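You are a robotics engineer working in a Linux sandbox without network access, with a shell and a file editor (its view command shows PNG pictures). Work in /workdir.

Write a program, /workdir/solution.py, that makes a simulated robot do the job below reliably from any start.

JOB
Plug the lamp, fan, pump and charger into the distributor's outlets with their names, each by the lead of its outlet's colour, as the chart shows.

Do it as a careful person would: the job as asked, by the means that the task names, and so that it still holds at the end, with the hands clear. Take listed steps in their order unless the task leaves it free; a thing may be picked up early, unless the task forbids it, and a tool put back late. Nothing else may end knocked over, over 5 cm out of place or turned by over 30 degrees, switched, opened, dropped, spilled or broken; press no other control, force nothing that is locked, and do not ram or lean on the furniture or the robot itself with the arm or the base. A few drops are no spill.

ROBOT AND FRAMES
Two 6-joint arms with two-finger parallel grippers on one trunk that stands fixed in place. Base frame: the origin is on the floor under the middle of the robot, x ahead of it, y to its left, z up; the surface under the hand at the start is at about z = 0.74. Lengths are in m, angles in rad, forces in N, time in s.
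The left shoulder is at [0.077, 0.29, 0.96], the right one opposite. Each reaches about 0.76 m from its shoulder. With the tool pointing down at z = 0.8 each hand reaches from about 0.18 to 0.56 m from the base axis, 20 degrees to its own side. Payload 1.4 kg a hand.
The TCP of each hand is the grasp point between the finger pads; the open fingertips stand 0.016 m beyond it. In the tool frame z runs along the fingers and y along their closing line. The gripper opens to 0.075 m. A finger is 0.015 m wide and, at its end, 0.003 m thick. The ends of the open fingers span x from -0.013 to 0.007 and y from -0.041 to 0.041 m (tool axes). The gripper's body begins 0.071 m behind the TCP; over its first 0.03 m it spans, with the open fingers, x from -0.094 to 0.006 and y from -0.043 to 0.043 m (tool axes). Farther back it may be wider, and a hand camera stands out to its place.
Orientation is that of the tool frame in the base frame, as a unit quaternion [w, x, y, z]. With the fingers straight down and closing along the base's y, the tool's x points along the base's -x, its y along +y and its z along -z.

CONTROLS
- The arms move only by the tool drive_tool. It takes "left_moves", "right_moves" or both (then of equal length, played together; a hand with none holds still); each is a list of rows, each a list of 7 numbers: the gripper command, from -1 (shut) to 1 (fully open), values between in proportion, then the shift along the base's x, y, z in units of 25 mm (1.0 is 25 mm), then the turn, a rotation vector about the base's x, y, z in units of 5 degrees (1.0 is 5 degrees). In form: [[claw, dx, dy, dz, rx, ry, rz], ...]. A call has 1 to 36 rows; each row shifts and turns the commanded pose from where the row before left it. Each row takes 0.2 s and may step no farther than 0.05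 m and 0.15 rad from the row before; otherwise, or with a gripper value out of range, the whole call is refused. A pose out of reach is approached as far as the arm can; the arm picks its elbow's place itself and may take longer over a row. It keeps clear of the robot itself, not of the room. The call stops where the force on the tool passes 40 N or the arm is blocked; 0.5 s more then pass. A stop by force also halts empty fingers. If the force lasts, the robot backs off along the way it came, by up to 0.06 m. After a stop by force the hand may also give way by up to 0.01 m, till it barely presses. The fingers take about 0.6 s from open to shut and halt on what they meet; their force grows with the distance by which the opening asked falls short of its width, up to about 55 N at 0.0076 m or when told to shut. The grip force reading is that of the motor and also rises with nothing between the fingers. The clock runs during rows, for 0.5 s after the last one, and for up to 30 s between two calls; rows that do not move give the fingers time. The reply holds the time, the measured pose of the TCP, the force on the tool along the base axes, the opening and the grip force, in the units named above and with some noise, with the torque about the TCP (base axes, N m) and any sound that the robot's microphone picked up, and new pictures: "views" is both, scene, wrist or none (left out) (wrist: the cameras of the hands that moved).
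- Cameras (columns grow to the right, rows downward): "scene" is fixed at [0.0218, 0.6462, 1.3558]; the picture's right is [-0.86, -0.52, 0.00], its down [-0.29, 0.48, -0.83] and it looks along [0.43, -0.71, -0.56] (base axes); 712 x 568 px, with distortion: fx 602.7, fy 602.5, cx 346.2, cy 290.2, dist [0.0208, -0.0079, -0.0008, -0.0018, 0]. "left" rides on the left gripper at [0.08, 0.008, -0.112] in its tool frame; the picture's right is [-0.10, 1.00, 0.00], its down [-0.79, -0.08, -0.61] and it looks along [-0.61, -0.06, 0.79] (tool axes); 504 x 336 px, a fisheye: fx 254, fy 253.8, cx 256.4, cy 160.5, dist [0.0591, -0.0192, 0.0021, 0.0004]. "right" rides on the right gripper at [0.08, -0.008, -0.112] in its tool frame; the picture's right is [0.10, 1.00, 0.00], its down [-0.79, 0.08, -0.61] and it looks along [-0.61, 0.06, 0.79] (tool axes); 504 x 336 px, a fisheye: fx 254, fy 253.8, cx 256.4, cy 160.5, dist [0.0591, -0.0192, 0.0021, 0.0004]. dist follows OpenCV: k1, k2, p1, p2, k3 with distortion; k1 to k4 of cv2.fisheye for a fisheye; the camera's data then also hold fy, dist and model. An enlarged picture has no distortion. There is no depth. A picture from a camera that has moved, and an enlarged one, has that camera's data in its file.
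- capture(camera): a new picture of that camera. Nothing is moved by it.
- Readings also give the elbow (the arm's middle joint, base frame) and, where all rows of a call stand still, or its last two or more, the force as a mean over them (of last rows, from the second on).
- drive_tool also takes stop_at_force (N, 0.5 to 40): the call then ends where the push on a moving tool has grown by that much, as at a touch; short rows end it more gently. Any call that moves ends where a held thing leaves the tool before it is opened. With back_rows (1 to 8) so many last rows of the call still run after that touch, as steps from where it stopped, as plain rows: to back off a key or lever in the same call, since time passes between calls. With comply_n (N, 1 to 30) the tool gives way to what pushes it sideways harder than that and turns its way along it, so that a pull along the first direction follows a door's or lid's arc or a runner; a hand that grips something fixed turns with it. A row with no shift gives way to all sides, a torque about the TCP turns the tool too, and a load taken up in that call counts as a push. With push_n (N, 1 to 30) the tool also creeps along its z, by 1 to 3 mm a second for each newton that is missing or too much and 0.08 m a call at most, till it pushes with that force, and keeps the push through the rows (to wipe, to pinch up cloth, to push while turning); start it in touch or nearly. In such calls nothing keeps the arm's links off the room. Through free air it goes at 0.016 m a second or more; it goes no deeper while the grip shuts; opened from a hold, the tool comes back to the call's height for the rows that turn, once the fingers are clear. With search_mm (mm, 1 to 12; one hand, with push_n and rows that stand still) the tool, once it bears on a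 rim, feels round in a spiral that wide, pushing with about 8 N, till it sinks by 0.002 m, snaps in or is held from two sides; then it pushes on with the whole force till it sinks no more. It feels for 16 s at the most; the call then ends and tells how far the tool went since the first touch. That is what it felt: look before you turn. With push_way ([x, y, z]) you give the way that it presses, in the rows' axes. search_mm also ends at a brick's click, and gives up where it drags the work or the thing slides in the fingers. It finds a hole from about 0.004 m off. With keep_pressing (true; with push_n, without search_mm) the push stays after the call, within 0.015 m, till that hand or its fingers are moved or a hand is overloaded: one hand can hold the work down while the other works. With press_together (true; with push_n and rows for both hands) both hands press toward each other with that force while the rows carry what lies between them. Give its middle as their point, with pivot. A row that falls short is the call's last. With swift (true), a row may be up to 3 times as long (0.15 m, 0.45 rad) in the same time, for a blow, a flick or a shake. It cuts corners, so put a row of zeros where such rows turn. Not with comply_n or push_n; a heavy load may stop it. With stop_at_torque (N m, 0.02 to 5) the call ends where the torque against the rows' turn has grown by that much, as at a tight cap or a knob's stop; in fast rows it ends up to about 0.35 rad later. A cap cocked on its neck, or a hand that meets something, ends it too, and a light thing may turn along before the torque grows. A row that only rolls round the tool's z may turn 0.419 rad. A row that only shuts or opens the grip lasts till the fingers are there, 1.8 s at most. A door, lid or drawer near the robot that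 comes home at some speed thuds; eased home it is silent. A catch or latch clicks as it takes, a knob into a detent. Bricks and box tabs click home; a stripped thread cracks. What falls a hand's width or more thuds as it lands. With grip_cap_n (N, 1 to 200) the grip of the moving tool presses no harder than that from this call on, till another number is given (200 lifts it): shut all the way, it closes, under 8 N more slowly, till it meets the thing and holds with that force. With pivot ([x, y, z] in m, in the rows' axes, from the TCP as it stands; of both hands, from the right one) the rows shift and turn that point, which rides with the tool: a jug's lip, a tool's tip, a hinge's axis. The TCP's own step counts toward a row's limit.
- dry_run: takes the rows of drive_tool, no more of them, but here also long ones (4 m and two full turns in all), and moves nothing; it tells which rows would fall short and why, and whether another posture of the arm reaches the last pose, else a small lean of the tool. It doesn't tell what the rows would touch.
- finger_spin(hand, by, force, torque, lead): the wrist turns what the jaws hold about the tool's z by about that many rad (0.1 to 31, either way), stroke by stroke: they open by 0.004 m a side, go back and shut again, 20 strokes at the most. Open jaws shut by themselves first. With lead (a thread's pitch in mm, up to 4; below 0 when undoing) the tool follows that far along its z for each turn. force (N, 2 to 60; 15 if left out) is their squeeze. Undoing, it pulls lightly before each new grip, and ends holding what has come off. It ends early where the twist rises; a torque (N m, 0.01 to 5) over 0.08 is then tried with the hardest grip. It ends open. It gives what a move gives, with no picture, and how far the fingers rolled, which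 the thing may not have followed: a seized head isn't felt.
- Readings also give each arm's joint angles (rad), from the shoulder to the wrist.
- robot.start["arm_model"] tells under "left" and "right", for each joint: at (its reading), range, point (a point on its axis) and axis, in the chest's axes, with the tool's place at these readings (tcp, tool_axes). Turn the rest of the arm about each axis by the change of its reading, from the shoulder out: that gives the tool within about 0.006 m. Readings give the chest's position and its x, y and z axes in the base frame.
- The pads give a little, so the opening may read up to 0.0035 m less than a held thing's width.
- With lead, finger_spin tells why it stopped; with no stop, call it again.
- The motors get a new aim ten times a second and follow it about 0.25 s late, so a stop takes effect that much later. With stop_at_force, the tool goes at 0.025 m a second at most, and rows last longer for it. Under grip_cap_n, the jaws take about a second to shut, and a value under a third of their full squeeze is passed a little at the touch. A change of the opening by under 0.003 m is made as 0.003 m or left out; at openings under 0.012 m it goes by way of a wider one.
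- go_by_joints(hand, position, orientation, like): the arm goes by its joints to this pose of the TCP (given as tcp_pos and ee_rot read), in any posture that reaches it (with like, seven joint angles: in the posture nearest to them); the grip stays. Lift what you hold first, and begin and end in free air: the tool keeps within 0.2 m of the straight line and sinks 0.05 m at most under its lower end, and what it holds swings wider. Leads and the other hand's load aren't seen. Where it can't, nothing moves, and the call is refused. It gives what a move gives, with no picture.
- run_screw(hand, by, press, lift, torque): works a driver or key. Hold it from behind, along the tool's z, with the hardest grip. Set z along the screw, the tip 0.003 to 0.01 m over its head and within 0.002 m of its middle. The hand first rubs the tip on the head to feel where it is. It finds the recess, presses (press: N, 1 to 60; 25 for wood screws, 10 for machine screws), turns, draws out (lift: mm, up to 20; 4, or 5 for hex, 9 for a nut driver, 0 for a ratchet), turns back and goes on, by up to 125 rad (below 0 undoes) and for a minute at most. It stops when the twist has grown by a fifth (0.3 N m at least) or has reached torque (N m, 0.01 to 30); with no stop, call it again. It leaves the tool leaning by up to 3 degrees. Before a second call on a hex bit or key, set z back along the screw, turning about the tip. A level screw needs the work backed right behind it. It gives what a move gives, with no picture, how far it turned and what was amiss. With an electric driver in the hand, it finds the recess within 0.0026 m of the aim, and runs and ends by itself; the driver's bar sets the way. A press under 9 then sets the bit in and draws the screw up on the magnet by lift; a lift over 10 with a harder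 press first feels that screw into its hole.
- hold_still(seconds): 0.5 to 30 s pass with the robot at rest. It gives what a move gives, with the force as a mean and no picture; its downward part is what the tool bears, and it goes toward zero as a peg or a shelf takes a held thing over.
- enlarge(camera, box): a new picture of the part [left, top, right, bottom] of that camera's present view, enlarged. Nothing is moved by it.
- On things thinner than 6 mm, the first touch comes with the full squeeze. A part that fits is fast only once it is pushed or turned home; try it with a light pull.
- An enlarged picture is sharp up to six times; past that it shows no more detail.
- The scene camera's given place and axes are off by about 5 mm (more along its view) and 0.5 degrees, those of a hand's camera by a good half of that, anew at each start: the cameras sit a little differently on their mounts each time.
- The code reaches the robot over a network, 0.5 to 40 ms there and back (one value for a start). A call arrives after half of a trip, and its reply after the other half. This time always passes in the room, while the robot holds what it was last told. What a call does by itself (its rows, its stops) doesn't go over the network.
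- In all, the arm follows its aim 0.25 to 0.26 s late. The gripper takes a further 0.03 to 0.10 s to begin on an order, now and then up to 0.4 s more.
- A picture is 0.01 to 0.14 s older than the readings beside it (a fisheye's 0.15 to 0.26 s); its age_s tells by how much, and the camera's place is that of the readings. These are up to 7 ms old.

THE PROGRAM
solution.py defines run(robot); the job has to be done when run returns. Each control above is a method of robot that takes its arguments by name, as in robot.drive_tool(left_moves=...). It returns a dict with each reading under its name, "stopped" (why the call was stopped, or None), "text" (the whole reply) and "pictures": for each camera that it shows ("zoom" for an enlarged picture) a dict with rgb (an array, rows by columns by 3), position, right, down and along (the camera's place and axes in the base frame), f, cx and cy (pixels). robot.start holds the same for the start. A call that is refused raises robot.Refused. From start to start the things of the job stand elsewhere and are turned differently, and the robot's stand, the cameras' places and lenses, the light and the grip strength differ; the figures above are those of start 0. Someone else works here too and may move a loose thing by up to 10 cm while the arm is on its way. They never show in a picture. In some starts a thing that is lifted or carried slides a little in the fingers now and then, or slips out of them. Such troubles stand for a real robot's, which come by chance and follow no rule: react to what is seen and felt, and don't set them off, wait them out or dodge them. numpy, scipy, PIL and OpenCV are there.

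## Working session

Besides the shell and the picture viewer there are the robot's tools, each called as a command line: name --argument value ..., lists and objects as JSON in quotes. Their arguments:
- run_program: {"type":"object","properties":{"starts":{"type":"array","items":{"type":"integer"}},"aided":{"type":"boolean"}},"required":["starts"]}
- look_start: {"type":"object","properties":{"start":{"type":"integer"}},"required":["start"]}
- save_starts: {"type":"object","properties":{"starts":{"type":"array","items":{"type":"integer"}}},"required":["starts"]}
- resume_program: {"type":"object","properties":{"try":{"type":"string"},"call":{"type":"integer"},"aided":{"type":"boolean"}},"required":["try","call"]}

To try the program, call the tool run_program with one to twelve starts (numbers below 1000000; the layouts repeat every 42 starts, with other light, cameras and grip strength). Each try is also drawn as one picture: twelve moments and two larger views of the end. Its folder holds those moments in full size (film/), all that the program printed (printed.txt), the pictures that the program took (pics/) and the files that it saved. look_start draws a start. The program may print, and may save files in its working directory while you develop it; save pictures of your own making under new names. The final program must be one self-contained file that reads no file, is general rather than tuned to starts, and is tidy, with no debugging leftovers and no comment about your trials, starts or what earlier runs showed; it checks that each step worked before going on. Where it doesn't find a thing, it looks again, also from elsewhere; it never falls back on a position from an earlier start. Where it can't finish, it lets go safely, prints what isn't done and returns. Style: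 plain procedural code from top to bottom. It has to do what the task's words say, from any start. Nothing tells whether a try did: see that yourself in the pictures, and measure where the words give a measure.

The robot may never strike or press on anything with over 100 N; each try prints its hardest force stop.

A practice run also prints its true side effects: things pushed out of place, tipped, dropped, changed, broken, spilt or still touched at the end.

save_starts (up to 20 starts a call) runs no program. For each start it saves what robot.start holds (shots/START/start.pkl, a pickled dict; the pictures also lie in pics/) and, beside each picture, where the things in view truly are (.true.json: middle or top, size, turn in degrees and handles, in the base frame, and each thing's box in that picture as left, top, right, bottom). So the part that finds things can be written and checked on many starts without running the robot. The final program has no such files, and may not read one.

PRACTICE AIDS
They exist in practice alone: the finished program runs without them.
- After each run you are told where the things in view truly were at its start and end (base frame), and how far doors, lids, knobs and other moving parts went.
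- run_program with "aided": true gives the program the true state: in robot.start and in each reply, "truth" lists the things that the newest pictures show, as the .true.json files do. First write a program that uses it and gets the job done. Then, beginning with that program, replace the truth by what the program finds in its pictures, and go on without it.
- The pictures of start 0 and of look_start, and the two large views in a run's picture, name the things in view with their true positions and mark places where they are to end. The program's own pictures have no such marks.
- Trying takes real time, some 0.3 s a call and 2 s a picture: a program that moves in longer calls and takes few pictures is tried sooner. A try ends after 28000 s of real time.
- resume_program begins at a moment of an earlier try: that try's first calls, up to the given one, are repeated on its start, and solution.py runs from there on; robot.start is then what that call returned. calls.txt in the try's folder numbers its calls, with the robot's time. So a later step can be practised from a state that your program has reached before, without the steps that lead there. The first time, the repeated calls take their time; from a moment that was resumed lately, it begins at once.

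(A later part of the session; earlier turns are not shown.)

View /workdir/runs/038_start105/film.png

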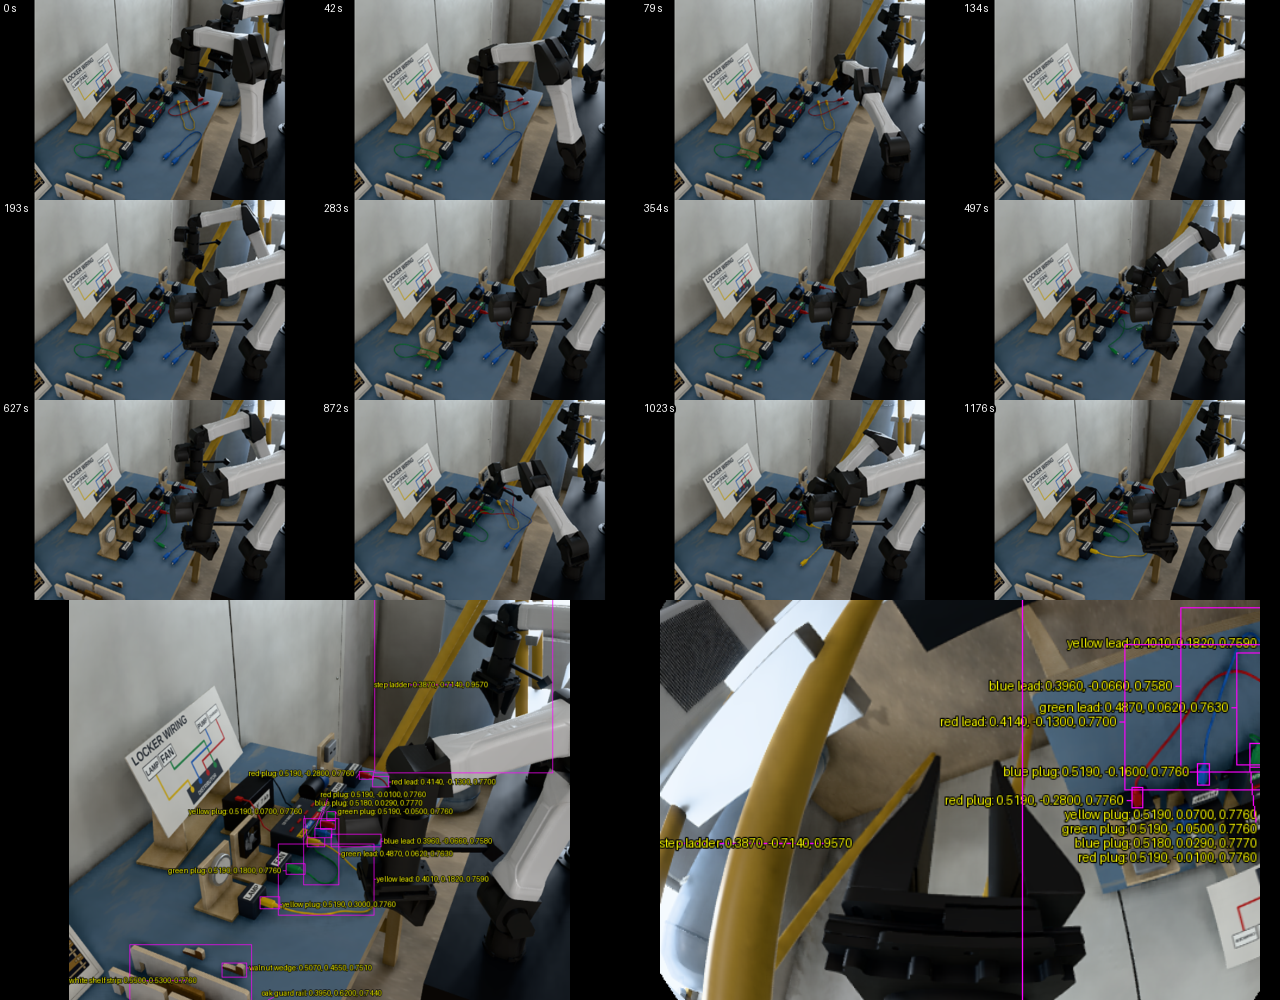

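run_program --starts '[106,110,112,115,116,117,118,119,120,121,122,123]'

```text
start 106: the program ran to its end; ended at 793 s after 489 calls; force stops 0; side effects: none; picture: runs/039_start106/film.png
truly, at the start (base frame, m): yellow lead middle [0.338, -0.278, 0.744]; yellow plug middle [0.246, -0.375, 0.747], turned 146.0 degrees; yellow plug middle [0.284, -0.398, 0.747], turned 148.0 degrees; green lead middle [0.445, -0.234, 0.744]; green plug middle [0.525, -0.131, 0.747], turned -44.0 degrees; green plug middle [0.557, -0.161, 0.747], turned -47.0 degrees; blue lead middle [0.465, -0.046, 0.743]; blue plug middle [0.59, -0.002, 0.747], turned -80.0 degrees; blue plug middle [0.598, -0.046, 0.747], turned -80.0 degrees; red lead middle [0.238, -0.439, 0.743]; red plug middle [0.122, -0.504, 0.747], turned 129.0 degrees; red plug middle [0.15, -0.539, 0.747], turned 129.0 degrees; wiring chart middle [0.713, -0.51, 0.887], turned -129.0 degrees
truly, at the end (base frame, m): yellow lead middle [0.452, -0.118, 0.757]; yellow plug middle [0.614, -0.119, 0.776], turned 45.0 degrees; yellow plug middle [0.452, -0.282, 0.776], turned -135.0 degrees; green lead middle [0.375, -0.25, 0.759]; green plug middle [0.529, -0.204, 0.776], turned 45.0 degrees; green plug middle [0.367, -0.367, 0.776], turned -135.0 degrees; blue lead middle [0.271, -0.291, 0.755]; blue plug middle [0.423, -0.31, 0.776], turned -135.0 degrees; blue plug middle [0.289, -0.444, 0.776], turned -136.0 degrees; red lead middle [0.273, -0.374, 0.763]; red plug middle [0.204, -0.529, 0.776], turned 45.0 degrees; red plug middle [0.395, -0.338, 0.776], turned -136.0 degrees

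start 110: the program ran to its end; ended at 788 s after 473 calls; force stops 0; side effects: none; picture: runs/039_start110/film.png
truly, at the start (base frame, m): yellow lead middle [0.392, -0.039, 0.743]; yellow plug middle [0.383, -0.172, 0.747], turned -174.0 degrees; yellow plug middle [0.428, -0.168, 0.747], turned -174.0 degrees; green lead middle [0.456, 0.105, 0.766]; green plug middle [0.377, 0.203, 0.747], turned 29.0 degrees; green plug middle [0.416, 0.225, 0.747], turned 29.0 degrees; blue lead middle [0.342, 0.224, 0.743]; blue plug middle [0.311, 0.343, 0.747], turned 21.0 degrees; blue plug middle [0.354, 0.359, 0.747], turned 21.0 degrees; red lead middle [0.358, -0.167, 0.743]; red plug middle [0.369, -0.28, 0.747], turned 169.0 degrees; red plug middle [0.413, -0.289, 0.747], turned 169.0 degrees; walnut wedge middle [0.457, 0.455, 0.751], turned 0.0 degrees
truly, at the end (base frame, m): yellow lead middle [0.351, 0.183, 0.757]; yellow plug middle [0.469, 0.07, 0.776], turned -91.0 degrees; yellow plug middle [0.469, 0.3, 0.776], turned -90.0 degrees; green lead middle [0.42, 0.034, 0.756]; green plug middle [0.467, 0.18, 0.776], turned 70.0 degrees; green plug middle [0.469, -0.05, 0.776], turned -90.0 degrees; blue lead middle [0.348, -0.055, 0.755]; blue plug middle [0.469, 0.03, 0.776], turned -90.0 degrees; blue plug middle [0.469, -0.16, 0.776], turned -90.0 degrees; red lead middle [0.369, -0.157, 0.756]; red plug middle [0.469, -0.28, 0.776], turned -91.0 degrees; red plug middle [0.469, -0.01, 0.776], turned -90.0 degrees; step ladder middle [0.337, -0.714, 0.957], turned -90.0 degrees; walnut wedge middle [0.457, 0.455, 0.751], turned 0.0 degrees; oak guard rail middle [0.345, 0.62, 0.744], turned -90.0 degrees; white shelf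 strip middle [0.5, 0.53, 0.776], turned 0.0 degrees

start 112: the program ran to its end; ended at 716 s after 459 calls; force stops 0; side effects: none; picture: runs/039_start112/film.png
truly, at the start (base frame, m): yellow lead middle [0.411, -0.193, 0.743]; yellow plug middle [0.38, -0.323, 0.747], turned 176.0 degrees; yellow plug middle [0.425, -0.325, 0.747], turned 176.0 degrees; green lead middle [0.396, 0.193, 0.744]; green plug middle [0.409, 0.323, 0.747], turned -14.0 degrees; green plug middle [0.452, 0.315, 0.747], turned -17.0 degrees; blue lead middle [0.342, 0.214, 0.744]; blue plug middle [0.322, 0.346, 0.747], turned 0.0 degrees; blue plug middle [0.367, 0.344, 0.747], turned -4.0 degrees; red lead middle [0.326, -0.152, 0.743]; red plug middle [0.303, -0.283, 0.747], turned 180.0 degrees; red plug middle [0.348, -0.283, 0.747], turned 180.0 degrees
truly, at the end (base frame, m): yellow lead middle [0.351, 0.18, 0.759]; yellow plug middle [0.469, 0.07, 0.776], turned -90.0 degrees; yellow plug middle [0.469, 0.3, 0.777], turned -90.0 degrees; green lead middle [0.387, 0.063, 0.76]; green plug middle [0.469, 0.18, 0.776], turned -65.0 degrees; green plug middle [0.469, -0.05, 0.776], turned -90.0 degrees; blue lead middle [0.376, -0.027, 0.757]; blue plug middle [0.468, -0.16, 0.776], turned -90.0 degrees; blue plug middle [0.469, 0.03, 0.776], turned 90.0 degrees; red lead middle [0.359, -0.144, 0.757]; red plug middle [0.469, -0.28, 0.776], turned -90.0 degrees; red plug middle [0.469, -0.01, 0.776], turned -90.0 degrees; step ladder middle [0.337, -0.714, 0.957], turned -90.0 degrees; walnut wedge middle [0.457, 0.455, 0.751], turned 0.0 degrees; oak guard rail middle [0.345, 0.62, 0.744], turned -90.0 degrees; white shelf strip middle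 [0.5, 0.53, 0.776], turned 0.0 degrees

start 115: the program ran to its end; ended at 702 s after 441 calls; force stops 0; side effects: none; picture: runs/039_start115/film.png
truly, at the start (base frame, m): yellow lead middle [0.411, -0.189, 0.743]; yellow plug middle [0.379, -0.318, 0.747], turned 176.0 degrees; yellow plug middle [0.423, -0.321, 0.747], turned 176.0 degrees; green lead middle [0.413, 0.161, 0.743]; green plug middle [0.385, 0.291, 0.747], turned 2.0 degrees; green plug middle [0.43, 0.293, 0.747], turned 2.0 degrees; blue lead middle [0.362, 0.282, 0.743]; blue plug middle [0.366, 0.397, 0.747], turned 14.0 degrees; blue plug middle [0.409, 0.408, 0.747], turned 14.0 degrees; red lead middle [0.288, -0.103, 0.743]; red plug middle [0.31, -0.234, 0.747], turned -161.0 degrees; red plug middle [0.352, -0.219, 0.747], turned -161.0 degrees
truly, at the end (base frame, m): yellow lead middle [0.351, 0.182, 0.76]; yellow plug middle [0.469, 0.07, 0.776], turned -90.0 degrees; yellow plug middle [0.468, 0.3, 0.777], turned -90.0 degrees; green lead middle [0.397, 0.048, 0.763]; green plug middle [0.468, 0.18, 0.777], turned 90.0 degrees; green plug middle [0.469, -0.05, 0.776], turned -90.0 degrees; blue lead middle [0.355, -0.047, 0.753]; blue plug middle [0.469, 0.03, 0.776], turned -90.0 degrees; blue plug middle [0.469, -0.16, 0.776], turned -91.0 degrees; red lead middle [0.36, -0.137, 0.754]; red plug middle [0.468, -0.28, 0.775], turned -91.0 degrees; red plug middle [0.469, -0.01, 0.776], turned -90.0 degrees; step ladder middle [0.337, -0.714, 0.957], turned -90.0 degrees; walnut wedge middle [0.457, 0.455, 0.751], turned 0.0 degrees; oak guard rail middle [0.345, 0.62, 0.744], turned -90.0 degrees; white shelf strip middle [0.5, 0.53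, 0.776], turned 0.0 degrees

start 116: the program ran to its end; ended at 659 s after 399 calls; force stops 0; side effects: none; picture: runs/039_start116/film.png
truly, at the start (base frame, m): yellow lead middle [0.391, -0.112, 0.743]; yellow plug middle [0.372, -0.244, 0.747], turned -178.0 degrees; yellow plug middle [0.417, -0.243, 0.747], turned -178.0 degrees; green lead middle [0.427, 0.111, 0.743]; green plug middle [0.395, 0.24, 0.747], turned 4.0 degrees; green plug middle [0.44, 0.243, 0.747], turned 4.0 degrees; blue lead middle [0.328, 0.018, 0.743]; blue plug middle [0.286, 0.144, 0.747], turned 8.0 degrees; blue plug middle [0.331, 0.151, 0.747], turned 8.0 degrees; red lead middle [0.334, -0.25, 0.743]; red plug middle [0.311, -0.381, 0.747], turned -180.0 degrees; red plug middle [0.356, -0.381, 0.747], turned -180.0 degrees; walnut wedge middle [0.457, 0.405, 0.751], turned 0.0 degrees
truly, at the end (base frame, m): yellow lead middle [0.38, 0.123, 0.768]; yellow plug middle [0.469, 0.02, 0.776], turned -90.0 degrees; yellow plug middle [0.469, 0.25, 0.776], turned 90.0 degrees; green lead middle [0.393, -0.022, 0.765]; green plug middle [0.469, 0.13, 0.776], turned 90.0 degrees; green plug middle [0.469, -0.1, 0.776], turned -90.0 degrees; blue lead middle [0.388, -0.102, 0.775]; blue plug middle [0.469, -0.02, 0.776], turned -90.0 degrees; blue plug middle [0.469, -0.21, 0.776], turned -90.0 degrees; red lead middle [0.359, -0.196, 0.757]; red plug middle [0.469, -0.33, 0.776], turned -90.0 degrees; red plug middle [0.469, -0.06, 0.776], turned -89.0 degrees; oak guard rail middle [0.345, 0.57, 0.744], turned -90.0 degrees; walnut wedge middle [0.457, 0.405, 0.751], turned 0.0 degrees; step ladder middle [0.337, -0.764, 0.957], turned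 -90.0 degrees; white shelf strip middle [0.5, 0.48, 0.776], turned 0.0 degrees

start 117: the program ran to its end; ended at 790 s after 496 calls; force stops 1, the hardest at 40 N; side effects: none; picture: runs/039_start117/film.png
truly, at the start (base frame, m): yellow lead middle [0.355, -0.106, 0.744]; yellow plug middle [0.408, -0.23, 0.747], turned -150.0 degrees; yellow plug middle [0.444, -0.204, 0.747], turned -150.0 degrees; green lead middle [0.424, 0.074, 0.743]; green plug middle [0.412, 0.206, 0.747], turned -5.0 degrees; green plug middle [0.457, 0.203, 0.747], turned -5.0 degrees; blue lead middle [0.327, 0.108, 0.743]; blue plug middle [0.283, 0.233, 0.747], turned 9.0 degrees; blue plug middle [0.328, 0.24, 0.747], turned 9.0 degrees; red lead middle [0.324, -0.12, 0.745]; red plug middle [0.31, -0.26, 0.747], turned 179.0 degrees; red plug middle [0.332, -0.241, 0.747], turned 170.0 degrees; walnut wedge middle [0.457, 0.455, 0.751], turned 0.0 degrees
truly, at the end (base frame, m): yellow lead middle [0.351, 0.18, 0.758]; yellow plug middle [0.469, 0.07, 0.775], turned -91.0 degrees; yellow plug middle [0.469, 0.3, 0.776], turned -90.0 degrees; green lead middle [0.385, 0.053, 0.765]; green plug middle [0.469, 0.18, 0.776], turned -143.0 degrees; green plug middle [0.469, -0.05, 0.776], turned -90.0 degrees; blue lead middle [0.362, -0.068, 0.776]; blue plug middle [0.469, -0.16, 0.776], turned -90.0 degrees; blue plug middle [0.469, 0.03, 0.776], turned -90.0 degrees; red lead middle [0.37, -0.13, 0.757]; red plug middle [0.469, -0.28, 0.776], turned -91.0 degrees; red plug middle [0.469, -0.01, 0.776], turned -90.0 degrees; step ladder middle [0.337, -0.714, 0.957], turned -90.0 degrees; walnut wedge middle [0.457, 0.455, 0.751],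 turned 0.0 degrees; oak guard rail middle [0.345, 0.62, 0.744], turned -90.0 degrees; white shelf strip middle [0.5, 0.53, 0.776], turned 0.0 degrees

start 118: the program ran to its end; ended at 696 s after 440 calls; force stops 0; side effects: none; picture: runs/039_start118/film.png
truly, at the start (base frame, m): yellow lead middle [0.373, -0.081, 0.744]; yellow plug middle [0.393, -0.213, 0.747], turned -165.0 degrees; yellow plug middle [0.435, -0.199, 0.747], turned -161.0 degrees; green lead middle [0.447, 0.228, 0.743]; green plug middle [0.404, 0.353, 0.747], turned 9.0 degrees; green plug middle [0.448, 0.36, 0.747], turned 9.0 degrees; blue lead middle [0.379, 0.103, 0.743]; blue plug middle [0.297, 0.207, 0.747], turned 28.0 degrees; blue plug middle [0.337, 0.229, 0.747], turned 28.0 degrees; red lead middle [0.377, -0.177, 0.743]; red plug middle [0.401, -0.308, 0.747], turned -159.0 degrees; red plug middle [0.443, -0.292, 0.747], turned -159.0 degrees; walnut wedge middle [0.457, 0.455, 0.751], turned 0.0 degrees
truly, at the end (base frame, m): yellow lead middle [0.351, 0.183, 0.758]; yellow plug middle [0.469, 0.07, 0.776], turned -90.0 degrees; yellow plug middle [0.469, 0.3, 0.776], turned -90.0 degrees; green lead middle [0.42, 0.061, 0.762]; green plug middle [0.469, 0.18, 0.776], turned 90.0 degrees; green plug middle [0.469, -0.05, 0.776], turned -89.0 degrees; blue lead middle [0.435, -0.062, 0.77]; blue plug middle [0.469, 0.03, 0.776], turned 90.0 degrees; blue plug middle [0.468, -0.16, 0.777], turned -90.0 degrees; red lead middle [0.389, -0.131, 0.771]; red plug middle [0.469, -0.28, 0.776], turned -89.0 degrees; red plug middle [0.469, -0.01, 0.776], turned -90.0 degrees; step ladder middle [0.337, -0.714, 0.957], turned -90.0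 degrees; walnut wedge middle [0.457, 0.455, 0.751], turned 0.0 degrees; oak guard rail middle [0.345, 0.62, 0.744], turned -90.0 degrees; white shelf strip middle [0.5, 0.53, 0.776], turned 0.0 degrees

start 119: the program ran to its end; ended at 904 s after 529 calls; force stops 0; side effects: none; picture: runs/039_start119/film.png
truly, at the start (base frame, m): yellow lead middle [0.453, -0.13, 0.743]; yellow plug middle [0.402, -0.24, 0.747], turned 147.0 degrees; yellow plug middle [0.44, -0.265, 0.747], turned 147.0 degrees; green lead middle [0.392, 0.167, 0.743]; green plug middle [0.396, 0.3, 0.747], turned -11.0 degrees; green plug middle [0.44, 0.291, 0.747], turned -12.0 degrees; blue lead middle [0.276, 0.14, 0.743]; blue plug middle [0.302, 0.27, 0.747], turned -21.0 degrees; blue plug middle [0.344, 0.254, 0.747], turned -21.0 degrees; red lead middle [0.362, -0.245, 0.743]; red plug middle [0.381, -0.371, 0.747], turned -173.0 degrees; red plug middle [0.426, -0.365, 0.747], turned -173.0 degrees
truly, at the end (base frame, m): yellow lead middle [0.352, 0.125, 0.756]; yellow plug middle [0.469, 0.02, 0.776], turned -90.0 degrees; yellow plug middle [0.469, 0.25, 0.776], turned -90.0 degrees; green lead middle [0.353, 0.013, 0.755]; green plug middle [0.469, 0.13, 0.776], turned -90.0 degrees; green plug middle [0.469, -0.1, 0.776], turned -91.0 degrees; blue lead middle [0.346, -0.113, 0.761]; blue plug middle [0.469, -0.02, 0.776], turned -90.0 degrees; blue plug middle [0.469, -0.21, 0.776], turned -90.0 degrees; red lead middle [0.359, -0.2, 0.757]; red plug middle [0.469, -0.33, 0.776], turned -91.0 degrees; red plug middle [0.469, -0.06, 0.776], turned -90.0 degrees; oak guard rail middle [0.345, 0.57, 0.744], turned -90.0 degrees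; walnut wedge middle [0.457, 0.405, 0.751], turned 0.0 degrees; step ladder middle [0.337, -0.764, 0.957], turned -90.0 degrees; white shelf strip middle [0.5, 0.48, 0.776], turned 0.0 degrees

start 120: the program ran to its end; ended at 658 s after 409 calls; force stops 0; side effects: none; picture: runs/039_start120/film.png
truly, at the start (base frame, m): yellow lead middle [0.446, -0.019, 0.743]; yellow plug middle [0.388, -0.13, 0.747], turned 149.0 degrees; yellow plug middle [0.427, -0.153, 0.747], turned 149.0 degrees; green lead middle [0.378, 0.079, 0.743]; green plug middle [0.402, 0.21, 0.747], turned -21.0 degrees; green plug middle [0.444, 0.193, 0.747], turned -21.0 degrees; blue lead middle [0.304, 0.08, 0.743]; blue plug middle [0.305, 0.212, 0.747], turned -9.0 degrees; blue plug middle [0.349, 0.205, 0.747], turned -9.0 degrees; red lead middle [0.301, -0.171, 0.743]; red plug middle [0.278, -0.303, 0.747], turned 180.0 degrees; red plug middle [0.323, -0.303, 0.747], turned 180.0 degrees; oak guard rail middle [0.345, 0.62, 0.744], turned -90.0 degrees; walnut wedge middle [0.457, 0.455, 0.751], turned 0.0 degrees; white shelf strip middle [0.5, 0.53, 0.776], turned 0.0 degrees; white shelf strip middle [0.5, 0.585, 0.776], turned 0.0 degrees
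truly, at the end (base frame, m): yellow lead middle [0.352, 0.175, 0.756]; yellow plug middle [0.469, 0.07, 0.776], turned -90.0 degrees; yellow plug middle [0.469, 0.3, 0.775], turned -90.0 degrees; green lead middle [0.36, 0.067, 0.757]; green plug middle [0.469, 0.18, 0.776], turned -90.0 degrees; green plug middle [0.469, -0.05, 0.776], turned -91.0 degrees; blue lead middle [0.346, -0.063, 0.76]; blue plug middle [0.469, 0.03, 0.776], turned -90.0 degrees; blue plug middle [0.469, -0.16, 0.776], turned -90.0 degrees; red lead middle [0.359, -0.144, 0.757]; red plug middle [0.469, -0.28, 0.776], turned -91.0 degrees; red plug middle [0.469, -0.01, 0.776], turned -89.0 degrees; step ladder middle [0.337, -0.714, 0.957], turned -90.0 degrees; walnut wedge middle [0.457, 0.455, 0.751], turned 0.0 degrees; oak guard rail middle [0.345, 0.62, 0.744], turned -90.0 degrees; white shelf strip middle [0.5, 0.53, 0.776], turned 0.0 degrees

start 121: the program ran to its end; ended at 2778 s after 1365 calls; force stops 0; side effects: none; picture: runs/039_start121/film.png
truly, at the start (base frame, m): yellow lead middle [0.44, -0.135, 0.744]; yellow plug middle [0.392, -0.252, 0.747], turned 158.0 degrees; yellow plug middle [0.434, -0.269, 0.747], turned 157.0 degrees; green lead middle [0.436, 0.134, 0.744]; green plug middle [0.416, 0.267, 0.747], turned -4.0 degrees; green plug middle [0.462, 0.263, 0.747], turned 0.0 degrees; blue lead middle [0.316, 0.096, 0.743]; blue plug middle [0.279, 0.224, 0.747], turned 6.0 degrees; blue plug middle [0.324, 0.228, 0.747], turned 6.0 degrees; red lead middle [0.439, -0.012, 0.744]; red plug middle [0.411, -0.144, 0.747], turned -178.0 degrees; red plug middle [0.456, -0.143, 0.747], turned 173.0 degrees; walnut wedge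 middle [0.457, 0.455, 0.751], turned 0.0 degrees
truly, at the end (base frame, m): yellow lead middle [0.433, 0.158, 0.766]; yellow plug middle [0.469, 0.07, 0.776], turned 89.0 degrees; yellow plug middle [0.468, 0.299, 0.776], turned -89.0 degrees; green lead middle [0.401, 0.066, 0.759]; green plug middle [0.469, 0.18, 0.776], turned -91.0 degrees; green plug middle [0.469, -0.05, 0.777], turned -12.0 degrees; blue lead middle [0.426, 0.004, 0.767]; blue plug middle [0.468, -0.159, 0.776], turned -80.0 degrees; blue plug middle [0.467, 0.03, 0.776], turned -91.0 degrees; red lead middle [0.407, -0.116, 0.767]; red plug middle [0.469, -0.28, 0.776], turned 90.0 degrees; red plug middle [0.468, -0.01, 0.775], turned -90.0 degrees; step ladder middle [0.337, -0.714, 0.957], turned -90.0 degrees; oak guard rail middle [0.345, 0.62, 0.744], turned -90.0 degrees; walnut wedge middle [0.457, 0.455, 0.751], turned 0.0 degrees; white shelf strip middle [0.5, 0.53, 0.776], turned 0.0 degrees

start 122: the program ran to its end; ended at 679 s after 431 calls; force stops 0; side effects: none; picture: runs/039_start122/film.png
truly, at the start (base frame, m): yellow lead middle [0.443, -0.085, 0.744]; yellow plug middle [0.399, -0.207, 0.747], turned 162.0 degrees; yellow plug middle [0.442, -0.22, 0.747], turned 162.0 degrees; green lead middle [0.394, 0.072, 0.743]; green plug middle [0.389, 0.204, 0.747], turned -8.0 degrees; green plug middle [0.433, 0.198, 0.747], turned -8.0 degrees; blue lead middle [0.338, 0.167, 0.743]; blue plug middle [0.362, 0.296, 0.747], turned -17.0 degrees; blue plug middle [0.405, 0.283, 0.747], turned -17.0 degrees; red lead middle [0.416, -0.168, 0.743]; red plug middle [0.32, -0.261, 0.747], turned 144.0 degrees; red plug middle [0.357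, -0.288, 0.747], turned 142.0 degrees; walnut wedge middle [0.457, 0.455, 0.751], turned 0.0 degrees
truly, at the end (base frame, m): yellow lead middle [0.353, 0.173, 0.765]; yellow plug middle [0.469, 0.07, 0.776], turned -90.0 degrees; yellow plug middle [0.469, 0.3, 0.776], turned -90.0 degrees; green lead middle [0.382, 0.055, 0.766]; green plug middle [0.468, 0.18, 0.777], turned -90.0 degrees; green plug middle [0.469, -0.05, 0.776], turned -90.0 degrees; blue lead middle [0.349, -0.056, 0.756]; blue plug middle [0.469, 0.03, 0.775], turned -90.0 degrees; blue plug middle [0.469, -0.16, 0.776], turned -91.0 degrees; red lead middle [0.393, -0.141, 0.761]; red plug middle [0.469, -0.28, 0.776], turned -90.0 degrees; red plug middle [0.469, -0.01, 0.776], turned -90.0 degrees; step ladder middle [0.337, -0.714, 0.957], turned -90.0 degrees; walnut wedge middle [0.457, 0.455, 0.751], turned 0.0 degrees; oak guard rail middle [0.345, 0.62, 0.744], turned -90.0 degrees; white shelf strip middle [0.5, 0.53, 0.776], turned 0.0 degrees

start 123: the program ran to its end; ended at 679 s after 414 calls; force stops 0; side effects: none; picture: runs/039_start123/film.png
truly, at the start (base frame, m): yellow lead middle [0.363, -0.217, 0.748]; yellow plug middle [0.392, -0.347, 0.747], turned -156.0 degrees; yellow plug middle [0.433, -0.328, 0.747], turned -156.0 degrees; green lead middle [0.443, 0.077, 0.743]; green plug middle [0.397, 0.193, 0.747], turned 21.0 degrees; green plug middle [0.439, 0.209, 0.747], turned 21.0 degrees; blue lead middle [0.265, 0.053, 0.742]; blue plug middle [0.304, 0.18, 0.747], turned -27.0 degrees; blue plug middle [0.344, 0.159, 0.747], turned -27.0 degrees; red lead middle [0.381, -0.09, 0.743]; red plug middle [0.312, -0.204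, 0.747], turned 158.0 degrees; red plug middle [0.354, -0.221, 0.747], turned 158.0 degrees; oak guard rail middle [0.345, 0.57, 0.744], turned -90.0 degrees; walnut wedge middle [0.457, 0.405, 0.751], turned 0.0 degrees; white shelf strip middle [0.5, 0.48, 0.776], turned 0.0 degrees; white shelf strip middle [0.5, 0.535, 0.776], turned 0.0 degrees
truly, at the end (base frame, m): yellow lead middle [0.35, 0.134, 0.759]; yellow plug middle [0.469, 0.02, 0.776], turned -90.0 degrees; yellow plug middle [0.469, 0.25, 0.775], turned -90.0 degrees; green lead middle [0.386, -0.017, 0.768]; green plug middle [0.469, 0.13, 0.776], turned 90.0 degrees; green plug middle [0.469, -0.1, 0.776], turned -90.0 degrees; blue lead middle [0.349, -0.1, 0.757]; blue plug middle [0.469, -0.02, 0.776], turned -90.0 degrees; blue plug middle [0.468, -0.21, 0.776], turned -91.0 degrees; red lead middle [0.368, -0.197, 0.764]; red plug middle [0.469, -0.33, 0.776], turned -90.0 degrees; red plug middle [0.469, -0.06, 0.776], turned -89.0 degrees; oak guard rail middle [0.345, 0.57, 0.744], turned -90.0 degrees; walnut wedge middle [0.457, 0.405, 0.751], turned 0.0 degrees; step ladder middle [0.337, -0.764, 0.957], turned -90.0 degrees; white shelf strip middle [0.5, 0.48, 0.776], turned 0.0 degrees
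```

```bash
cd /workdir && for d in runs/039_*; do echo "== $d: $(cat $d/printed.txt | head -5)"; done; ls runs/039_start121 runs/039_start121/film; ls runs/039_start121/pics | tail -8; ls runs/039_start110/pics | tail -8; grep -n "^def " solution.py | tail -60; grep -n -i "click\|sound" solution.py
```

```text
== runs/039_start106: 
== runs/039_start110: 
== runs/039_start112: 
== runs/039_start115: 
== runs/039_start116: 
== runs/039_start117: 
== runs/039_start118: 
== runs/039_start119: 
== runs/039_start120: 
== runs/039_start121: 
== runs/039_start122: 
== runs/039_start123: 
runs/039_start121:
calls.txt
film
film.png
pics
printed.txt
solution.py

runs/039_start121/film:
00_0s.png
01_60s.png
02_115s.png
03_264s.png
04_420s.png
05_647s.png
06_898s.png
07_1124s.png
08_1390s.png
09_1912s.png
10_2358s.png
11_2778s.png
996_right.json
996_right.png
997_zoom.json
997_zoom.png
998_right.json
998_right.png
999_zoom.json
999_zoom.png
518_left.json
518_left.png
520_zoom.json
520_zoom.png
521_left.json
521_left.png
522_zoom.json
522_zoom.png
1135:def style_cost(style):
1140:def styles(twists, leans, rolls, alongs=(USUAL["along"],)):
1146:def can_grasp(job, hand, plug, style):
1152:def first_style(job, hand, plug, choices):
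1156:def hold_for(lean):
1161:def before(socket, held, x, y=0.0, z=0.0):
1166:def joint_give(job, hand, joints, held):
1173:def can_insert(job, hand, socket, held, planning=False):
1183:def roll_for(job, hand, socket, lean):
1195:def ways_in(job, sockets):
1202:def way_cost(job, way):
1209:def is_tight(job, way):
1216:def note_tight_ways(job):
1229:def clutter(views, pose, xs, ys):
1236:def buries(job, colour, loose):
1246:def cramped(job, place):
1251:def side_of(job, socket):
1256:def landing_cost(job, socket):
1265:def order_cost(job, plug, mate, socket, hoists):
1273:def direct_moves(job, plug, mate, ways, hoists):
1287:def relay_moves(job, plug, pics):
1303:def unplug_moves(job, socket):
1316:def alike(a, b):
1321:def barred(job, plug):
1329:def cord_moves(job, colour, own, pics):
1340:def in_a_heap(job, colour, own):
1346:def plug_cost(job, plug, mate, pics):
1355:def lead_moves(job, colour, loose, pics):
1377:def farthest_socket(job, plug):
1381:def wait_cost(job, colour, loose):
1393:def choose_move(job, loose, pics):
1408:def spot_cost(job, plug, spot):
1419:def choose_spot(job, move, loose, pics):
1444:def around(pose, reach):
1448:def sight_loose(job, hand, plug):
1461:def choose_grip(job, move, plug, pic):
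1484:def close_on(job, hand, tool, error, up=(0, 0, 1)):
1498:def let_go(job, hand, opening=0.026, back=0.0, **options):
1508:def pick(job, move):
1538:def lay_down(job, move, spot):
1552:def squared(held, middle):
1558:def note_cord_across(job, pic, socket):
1569:def sight_held(job, hand, socket, held, too_far):
1587:def advance(job, hand, aim, held):
1593:def press(job, hand, aim, slack, held, forces):
1604:def push_home(job, hand, aim, slack, held, peaks):
1618:def approach(job, hand, socket, held, error, offset):
1629:def enter(job, hand, socket, held, error, offset):
1657:def insert(job, move, held):
1683:def sight_socket(job, hand, socket):
1695:def grip_seated(job, hand, socket, plug, held, error):
1703:def confirm(job, hand, socket, lean):
1716:def hover(job, hand, socket, lean):
1721:def unplug(job, move):
1742:def make_move(job, move, loose, pics):
1762:def check_sockets(job):
1772:def unfinished(job):
1776:def plug_in_all(job):
1789:def set_down(job, hand):
1797:def run(robot):
```

View /workdir/runs/039_start121/film.png

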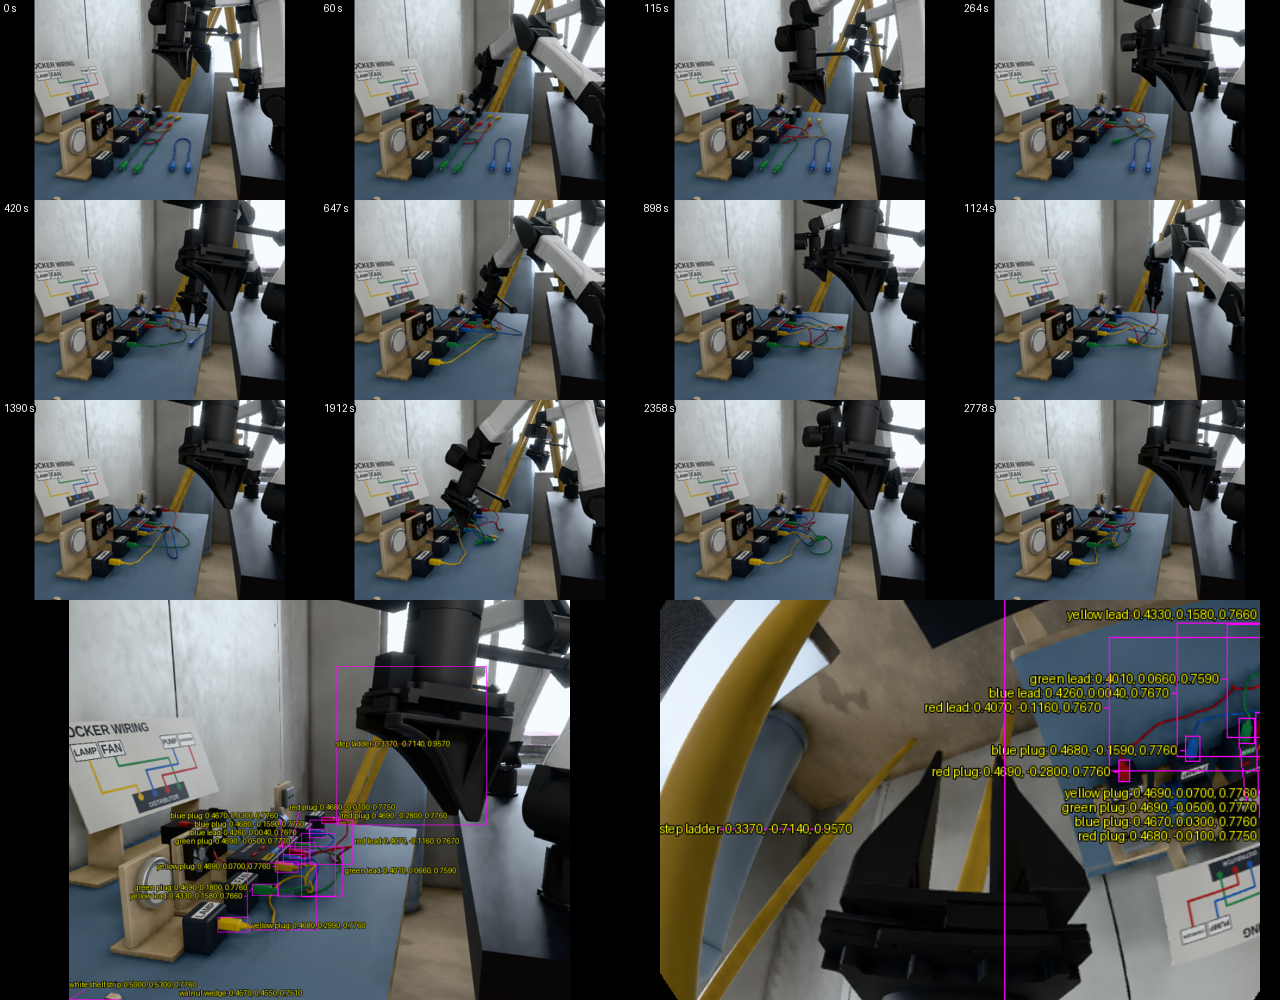

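View /workdir/runs/039_start106/film.png

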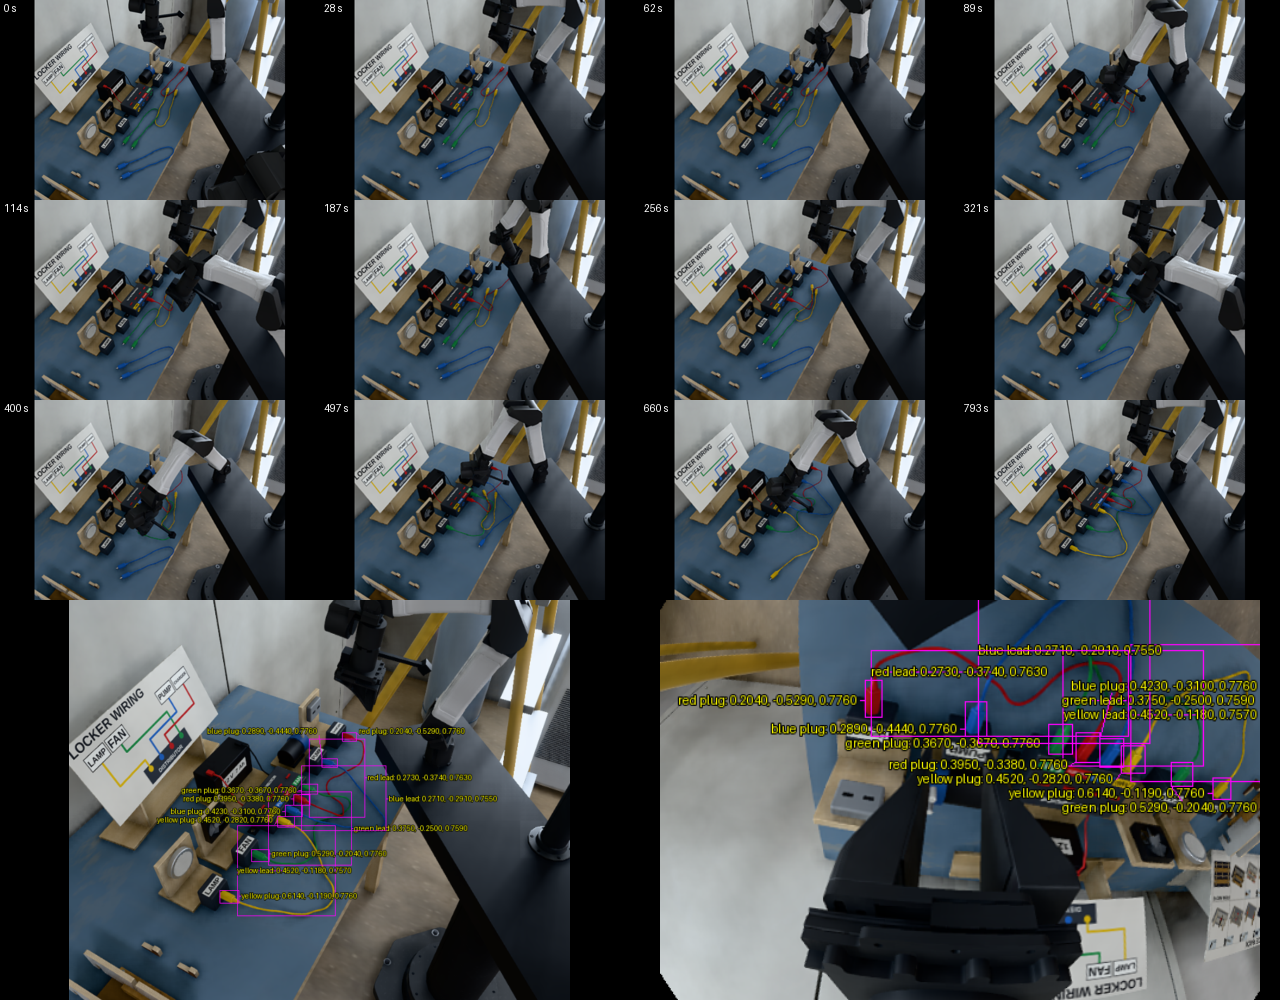

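View /workdir/runs/039_start110/film.png

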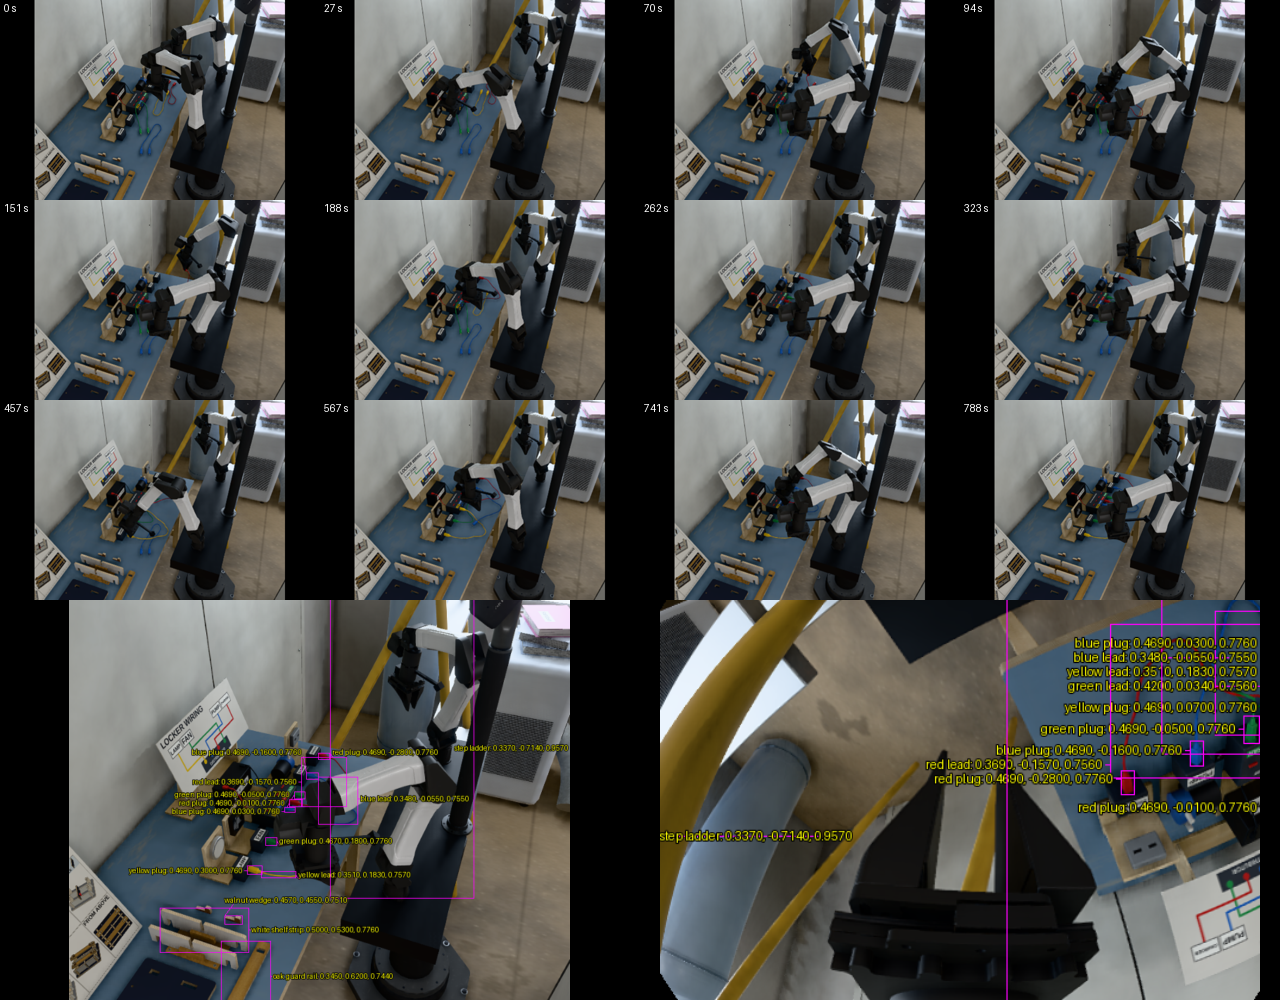

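```bash
cd /workdir && sed -n 1587,1813p solution.py; python - <<'E'
import glob,os,re
from PIL import Image, ImageDraw
for s in (110,121):
    fs=sorted(glob.glob(f'runs/039_start{s}/pics/*_zoom.png'),key=lambda f:int(os.path.basename(f).split('_')[0]))[-12:]
    W=Image.new('RGB',(1600,900))
    for i,f in enumerate(fs):
        im=Image.open(f).convert('RGB'); im.thumbnail((400,300)); ImageDraw.Draw(im).text((4,4),os.path.basename(f),fill='white')
        W.paste(im,(i%4*400,i//4*300))
    W.save(f'/tmp/last_{s}.png')
E
```

```text
def advance(job, hand, aim, held):
    """How far the pin reads beyond where the aim puts it, along the socket."""
    pin = apply(held, [PIN_TIP, 0, 0])
    return job["bench"][0, :3] @ (apply(read_pose(job, hand), pin) - apply(aim, pin))


def press(job, hand, aim, slack, held, forces):
    """Pushes the pin along the socket with these forces in turn, the soft joints led so that the plug stays level."""
    arm = job[hand]
    level = shifted(aim, *(job["bench"][0, :3] * advance(job, hand, aim, held)))
    joints = solve_joints(arm, level, read_joints(job, hand))
    give = joint_give(job, hand, joints, held)
    drive(job, hand, [nudged(forward(arm, joints + force * give)[0], slack) for force in forces], rest=1)
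    arm["snapped"] |= "snap" in job["reply"]["text"]
    return advance(job, hand, aim, held)


def push_home(job, hand, aim, slack, held, peaks):
    """Pushes harder each time until the plug snaps in, and eases off. Tells whether it snapped."""
    for peak in peaks:
        press(job, hand, aim, slack, held, [*np.linspace(12, peak, 4), peak, *np.linspace(peak - 5, 4, 4)])
        if job["reply"]["stopped"]:
            if advance(job, hand, aim, held) < -0.005:
                return False
            press(job, hand, aim, slack, held, [4, 8, 10, 6])
        if job[hand]["snapped"] or not holds(job, hand):
            break
    press(job, hand, aim, slack, held, [2, 0])
    return job[hand]["snapped"]


def approach(job, hand, socket, held, error, offset):
    """Brings the pin close to the socket from above, so that it sweeps no cord against the socket's face."""
    up = seated_pose(socket)[:3, 2]
    stops = ((socket["stand_off"], 0.028, 0.01), (-0.048, 0.028, 0.01), (-0.047, 0, 0.01), (-0.037, 0, 0.001))
    for x, height, tolerance in stops:
        goal = shifted(before(socket, held, x, *offset), *(height * up))
        if not settle(job, hand, reading_for(job, goal, error), tolerance, 0.01):
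            return False
    return True


def enter(job, hand, socket, held, error, offset):
    """Brings the pin to the socket, feels whether it sinks in, and if so pushes it home.

    Tells whether it is in and, if it met the socket's rim, how much later than expected.
    """
    arm = job[hand]
    arm["snapped"] = False
    if not approach(job, hand, socket, held, error, offset):
        return False, 0
    error = look(job, hand, around(seated_pose(socket), 0.03))[1]
    slack = None
    for x in (-0.034, -0.031, -0.029, -0.026, -0.023):
        goal = reading_for(job, before(socket, held, x, *offset), error)
        if x > -0.028:
            glide(job, hand, shifted(arm["command"], *(job["bench"][0, :3] * 0.003)), rest=1)
        else:
            glide(job, hand, nudged(arm["command"], 0.8 * difference(goal, read_pose(job, hand))), rest=1)
            slack = difference(arm["command"], read_pose(job, hand))
    aim = reading_for(job, before(socket, held, -PIN_TIP, *offset), error)
    touch = press(job, hand, aim, slack, held, [1, 2])
    press(job, hand, aim, slack, held, [3.5, 5])
    depth = press(job, hand, aim, slack, held, [7, 9])
    if depth - touch < 0.0033 and not arm["snapped"]:
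        press(job, hand, aim, slack, held, [5, 2, 0])
        return False, np.clip(touch - 0.0015, -0.006, 0.008)
    return push_home(job, hand, aim, slack, held, (24, 28, 31)), 0


def insert(job, move, held):
    """Carries the plug to the socket and pushes it in. Tells whether it went in; if not, it is held clear or lost."""
    hand, socket = move["hand"], move["socket"]
    held = squared(held, job[hand]["middle"])
    above = before(socket, held, socket["stand_off"], z=0.05)
    if not carry(job, move, above @ held, above, rest=0):
        return False
    error, too_far = present_error(job, hand), 0
    for offset in ((0, 0), (0, 0), (0, 0.0025), (0, -0.0025), (0.002, 0.001), (-0.002, 0.001)):
        there = settle(job, hand, reading_for(job, before(socket, held, socket["stand_off"]), error), 0.01, 0.012)
        if not holds(job, hand):
            return False
        if not there:
            break
        held, zoom, error = sight_held(job, hand, socket, held, too_far)
        hidden = len(socket["failures"]) % 3 < 2 and note_cord_across(job, zoom, socket)
        if hidden or held is None or not can_insert(job, hand, socket, held):
            break
        went_in, too_far = enter(job, hand, socket, held, error, offset)
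        if went_in:
            return True
    glide(job, hand, shifted(job[hand]["command"], *(-0.03 * job["bench"][0, :3])), 0.012, rest=0)
    glide(job, hand, shifted(job[hand]["command"], z=0.05), rest=0)
    return False


def sight_socket(job, hand, socket):
    """Looks closely at a socket. Gives the pose of the plug that sits in it, or None, and the hand's error."""
    zoom, error = look(job, hand, around(seated_pose(socket), 0.03))
    spread = [0.3, 0.05, 0.05, 0.003, 0.0003, 0.0003]
    fits = [fit_plug(zoom, socket["colour"], shifted(seated_pose(socket), x=out), spread, pivot=0.022)
            for out in (0, -0.005)]
    pose, share = max(fits, key=lambda fit: fit[1])
    if share < 0.45:
        pose = seated_pose(socket)
    return (pose if colour_share(zoom, socket["colour"], pose) > (0.5 if share >= 0.45 else 0.85) else None), error


def grip_seated(job, hand, socket, plug, held, error):
    """From above the socket, takes hold of the plug that sits in it. Tells whether it is held."""
    tool, up = before(socket, held, plug[0, 3]), seated_pose(socket)[:3, 2]
    set_opening(job, hand, 0.026)
    settle(job, hand, reading_for(job, shifted(tool, *(0.04 * up)), error), 0.003)
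    return close_on(job, hand, tool, error, up) and holds(job, hand)


def confirm(job, hand, socket, lean):
    """With the hand above the socket: notes whether its plug is in, and presses once more on one that stands out."""
    plug, error = sight_socket(job, hand, socket)
    if plug is not None and plug[0, 3] < -BODY_FRONT - 0.0009:
        held = squared(hold_for(lean), job[hand]["middle"])
        if grip_seated(job, hand, socket, plug, held, error):
            aim = read_pose(job, hand)
            push_home(job, hand, aim, difference(job[hand]["command"], aim), held, [24])
        let_go(job, hand, back=0.03, views="wrist")
        plug = sight_socket(job, hand, socket)[0]
    socket.update(done=plug is not None, redo=plug is not None and plug[0, 3] < -BODY_FRONT - 0.0019)


def hover(job, hand, socket, lean):
    set_opening(job, hand, 0.026)
    return travel(job, hand, before(socket, hold_for(lean), -0.046, z=0.065), views="wrist")


def unplug(job, move):
    """Draws a seated plug straight out. Gives its pose in the tool's axes, or None with the hand empty."""
    hand, socket, lean = move["hand"], move["way_out"]["socket"], move["style"]["lean"]
    socket.update(roll=move["way_out"]["roll"], redo=False)
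    if not hover(job, hand, socket, lean):
        return None
    held = squared(hold_for(lean), job[hand]["middle"])
    plug, error = sight_socket(job, hand, socket)
    socket["done"] = plug is not None
    if socket["done"] and grip_seated(job, hand, socket, plug, held, error):
        socket["done"] = False
        glide(job, hand, shifted(job[hand]["command"], *(-0.05 * job["bench"][0, :3])), 0.004, rest=0)
        glide(job, hand, shifted(job[hand]["command"], z=0.06), rest=0)
    if not holds(job, hand):
        let_go(job, hand, back=0.03)
        return None
    return held


# ---------------------------------------------------------------- the job

def make_move(job, move, loose, pics):
    """Picks a plug up, then plugs it in or lays it down. Tells whether a loose plug was picked up."""
    hand, socket = move["hand"], move["socket"]
    unplugs = "way_out" in move
    held = unplug(job, move) if unplugs else pick(job, move)
    if held is not None and socket:
        socket.update(roll=move["roll"], hoists=socket["hoists"] + move["hoist"])
        if insert(job, move, held):
            let_go(job, hand, back=0.03, views="wrist")
            confirm(job, hand, socket, move["style"]["lean"])
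        if socket["done"]:
            return not unplugs
        socket["failures"].append((hand, move["style"]["lean"]))
    job["misses"].append(dict(move, empty=held is None))
    if held is not None:
        spot = choose_spot(job, move, loose, pics) if holds(job, hand, cord=True) else None
        lay_down(job, move, spot)
    return held is not None


def check_sockets(job):
    """Looks at every socket once more, since handling one lead can tug at another."""
    for socket in sorted(job["sockets"], key=lambda s: s["y"]):
        way = min(ways_in(job, [socket]), key=lambda way: way_cost(job, way), default=None)
        if way:
            socket["roll"] = way["roll"]
            if hover(job, way["hand"], socket, way["lean"]):
                confirm(job, way["hand"], socket, way["lean"])


def unfinished(job):
    return [socket for socket in job["sockets"] if socket["redo"] or not socket["done"]]


def plug_in_all(job):
    note_tight_ways(job)
    for _ in range(45):
        loose, pics = survey(job)
        move = choose_move(job, loose, pics)
        fruitless = move is None or not make_move(job, move, loose, pics)
        job["setbacks"] += fruitless
        if not unfinished(job) or (fruitless and job["setbacks"] % 8 == 0):
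            check_sockets(job)
        if not unfinished(job) or job["setbacks"] >= MOST_SETBACKS:
            return


def set_down(job, hand):
    """Lowers whatever the hand holds until it rests on something, and lets go."""
    reading = job[hand]["command"] = read_pose(job, hand)
    if job[hand]["grip"] == -1:
        glide(job, hand, shifted(reading, z=TABLE_Z + 0.02 - reading[2, 3]), stop_at_force=12)
        let_go(job, hand)


def run(robot):
    job = {"robot": robot, "reply": robot.start, "bench": shifted(np.eye(4), -1, 0, -TABLE_Z),
           "sockets": [], "misses": [], "close_ups": [], "crossings": set(), "tight": [], "setbacks": 0}
    job.update({hand: arm_from_start(robot.start, hand) for hand in HANDS})
    try:
        if find_station(job) and read_labels(job):
            plug_in_all(job)
    except (robot.Refused, np.linalg.LinAlgError) as trouble:
        print(f"Cannot go on: {trouble}")
        for hand in HANDS:
            set_down(job, hand)
    for hand in HANDS:
        park(job, hand)
    if not job["sockets"]:
        print("Not done: the distributor and the labels could not be made out, so nothing is plugged in.")
    for socket in unfinished(job):
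        print(f"Not done: the {COLOURS[socket['colour']]} lead is not fully plugged into its {socket['kind']}.")
```

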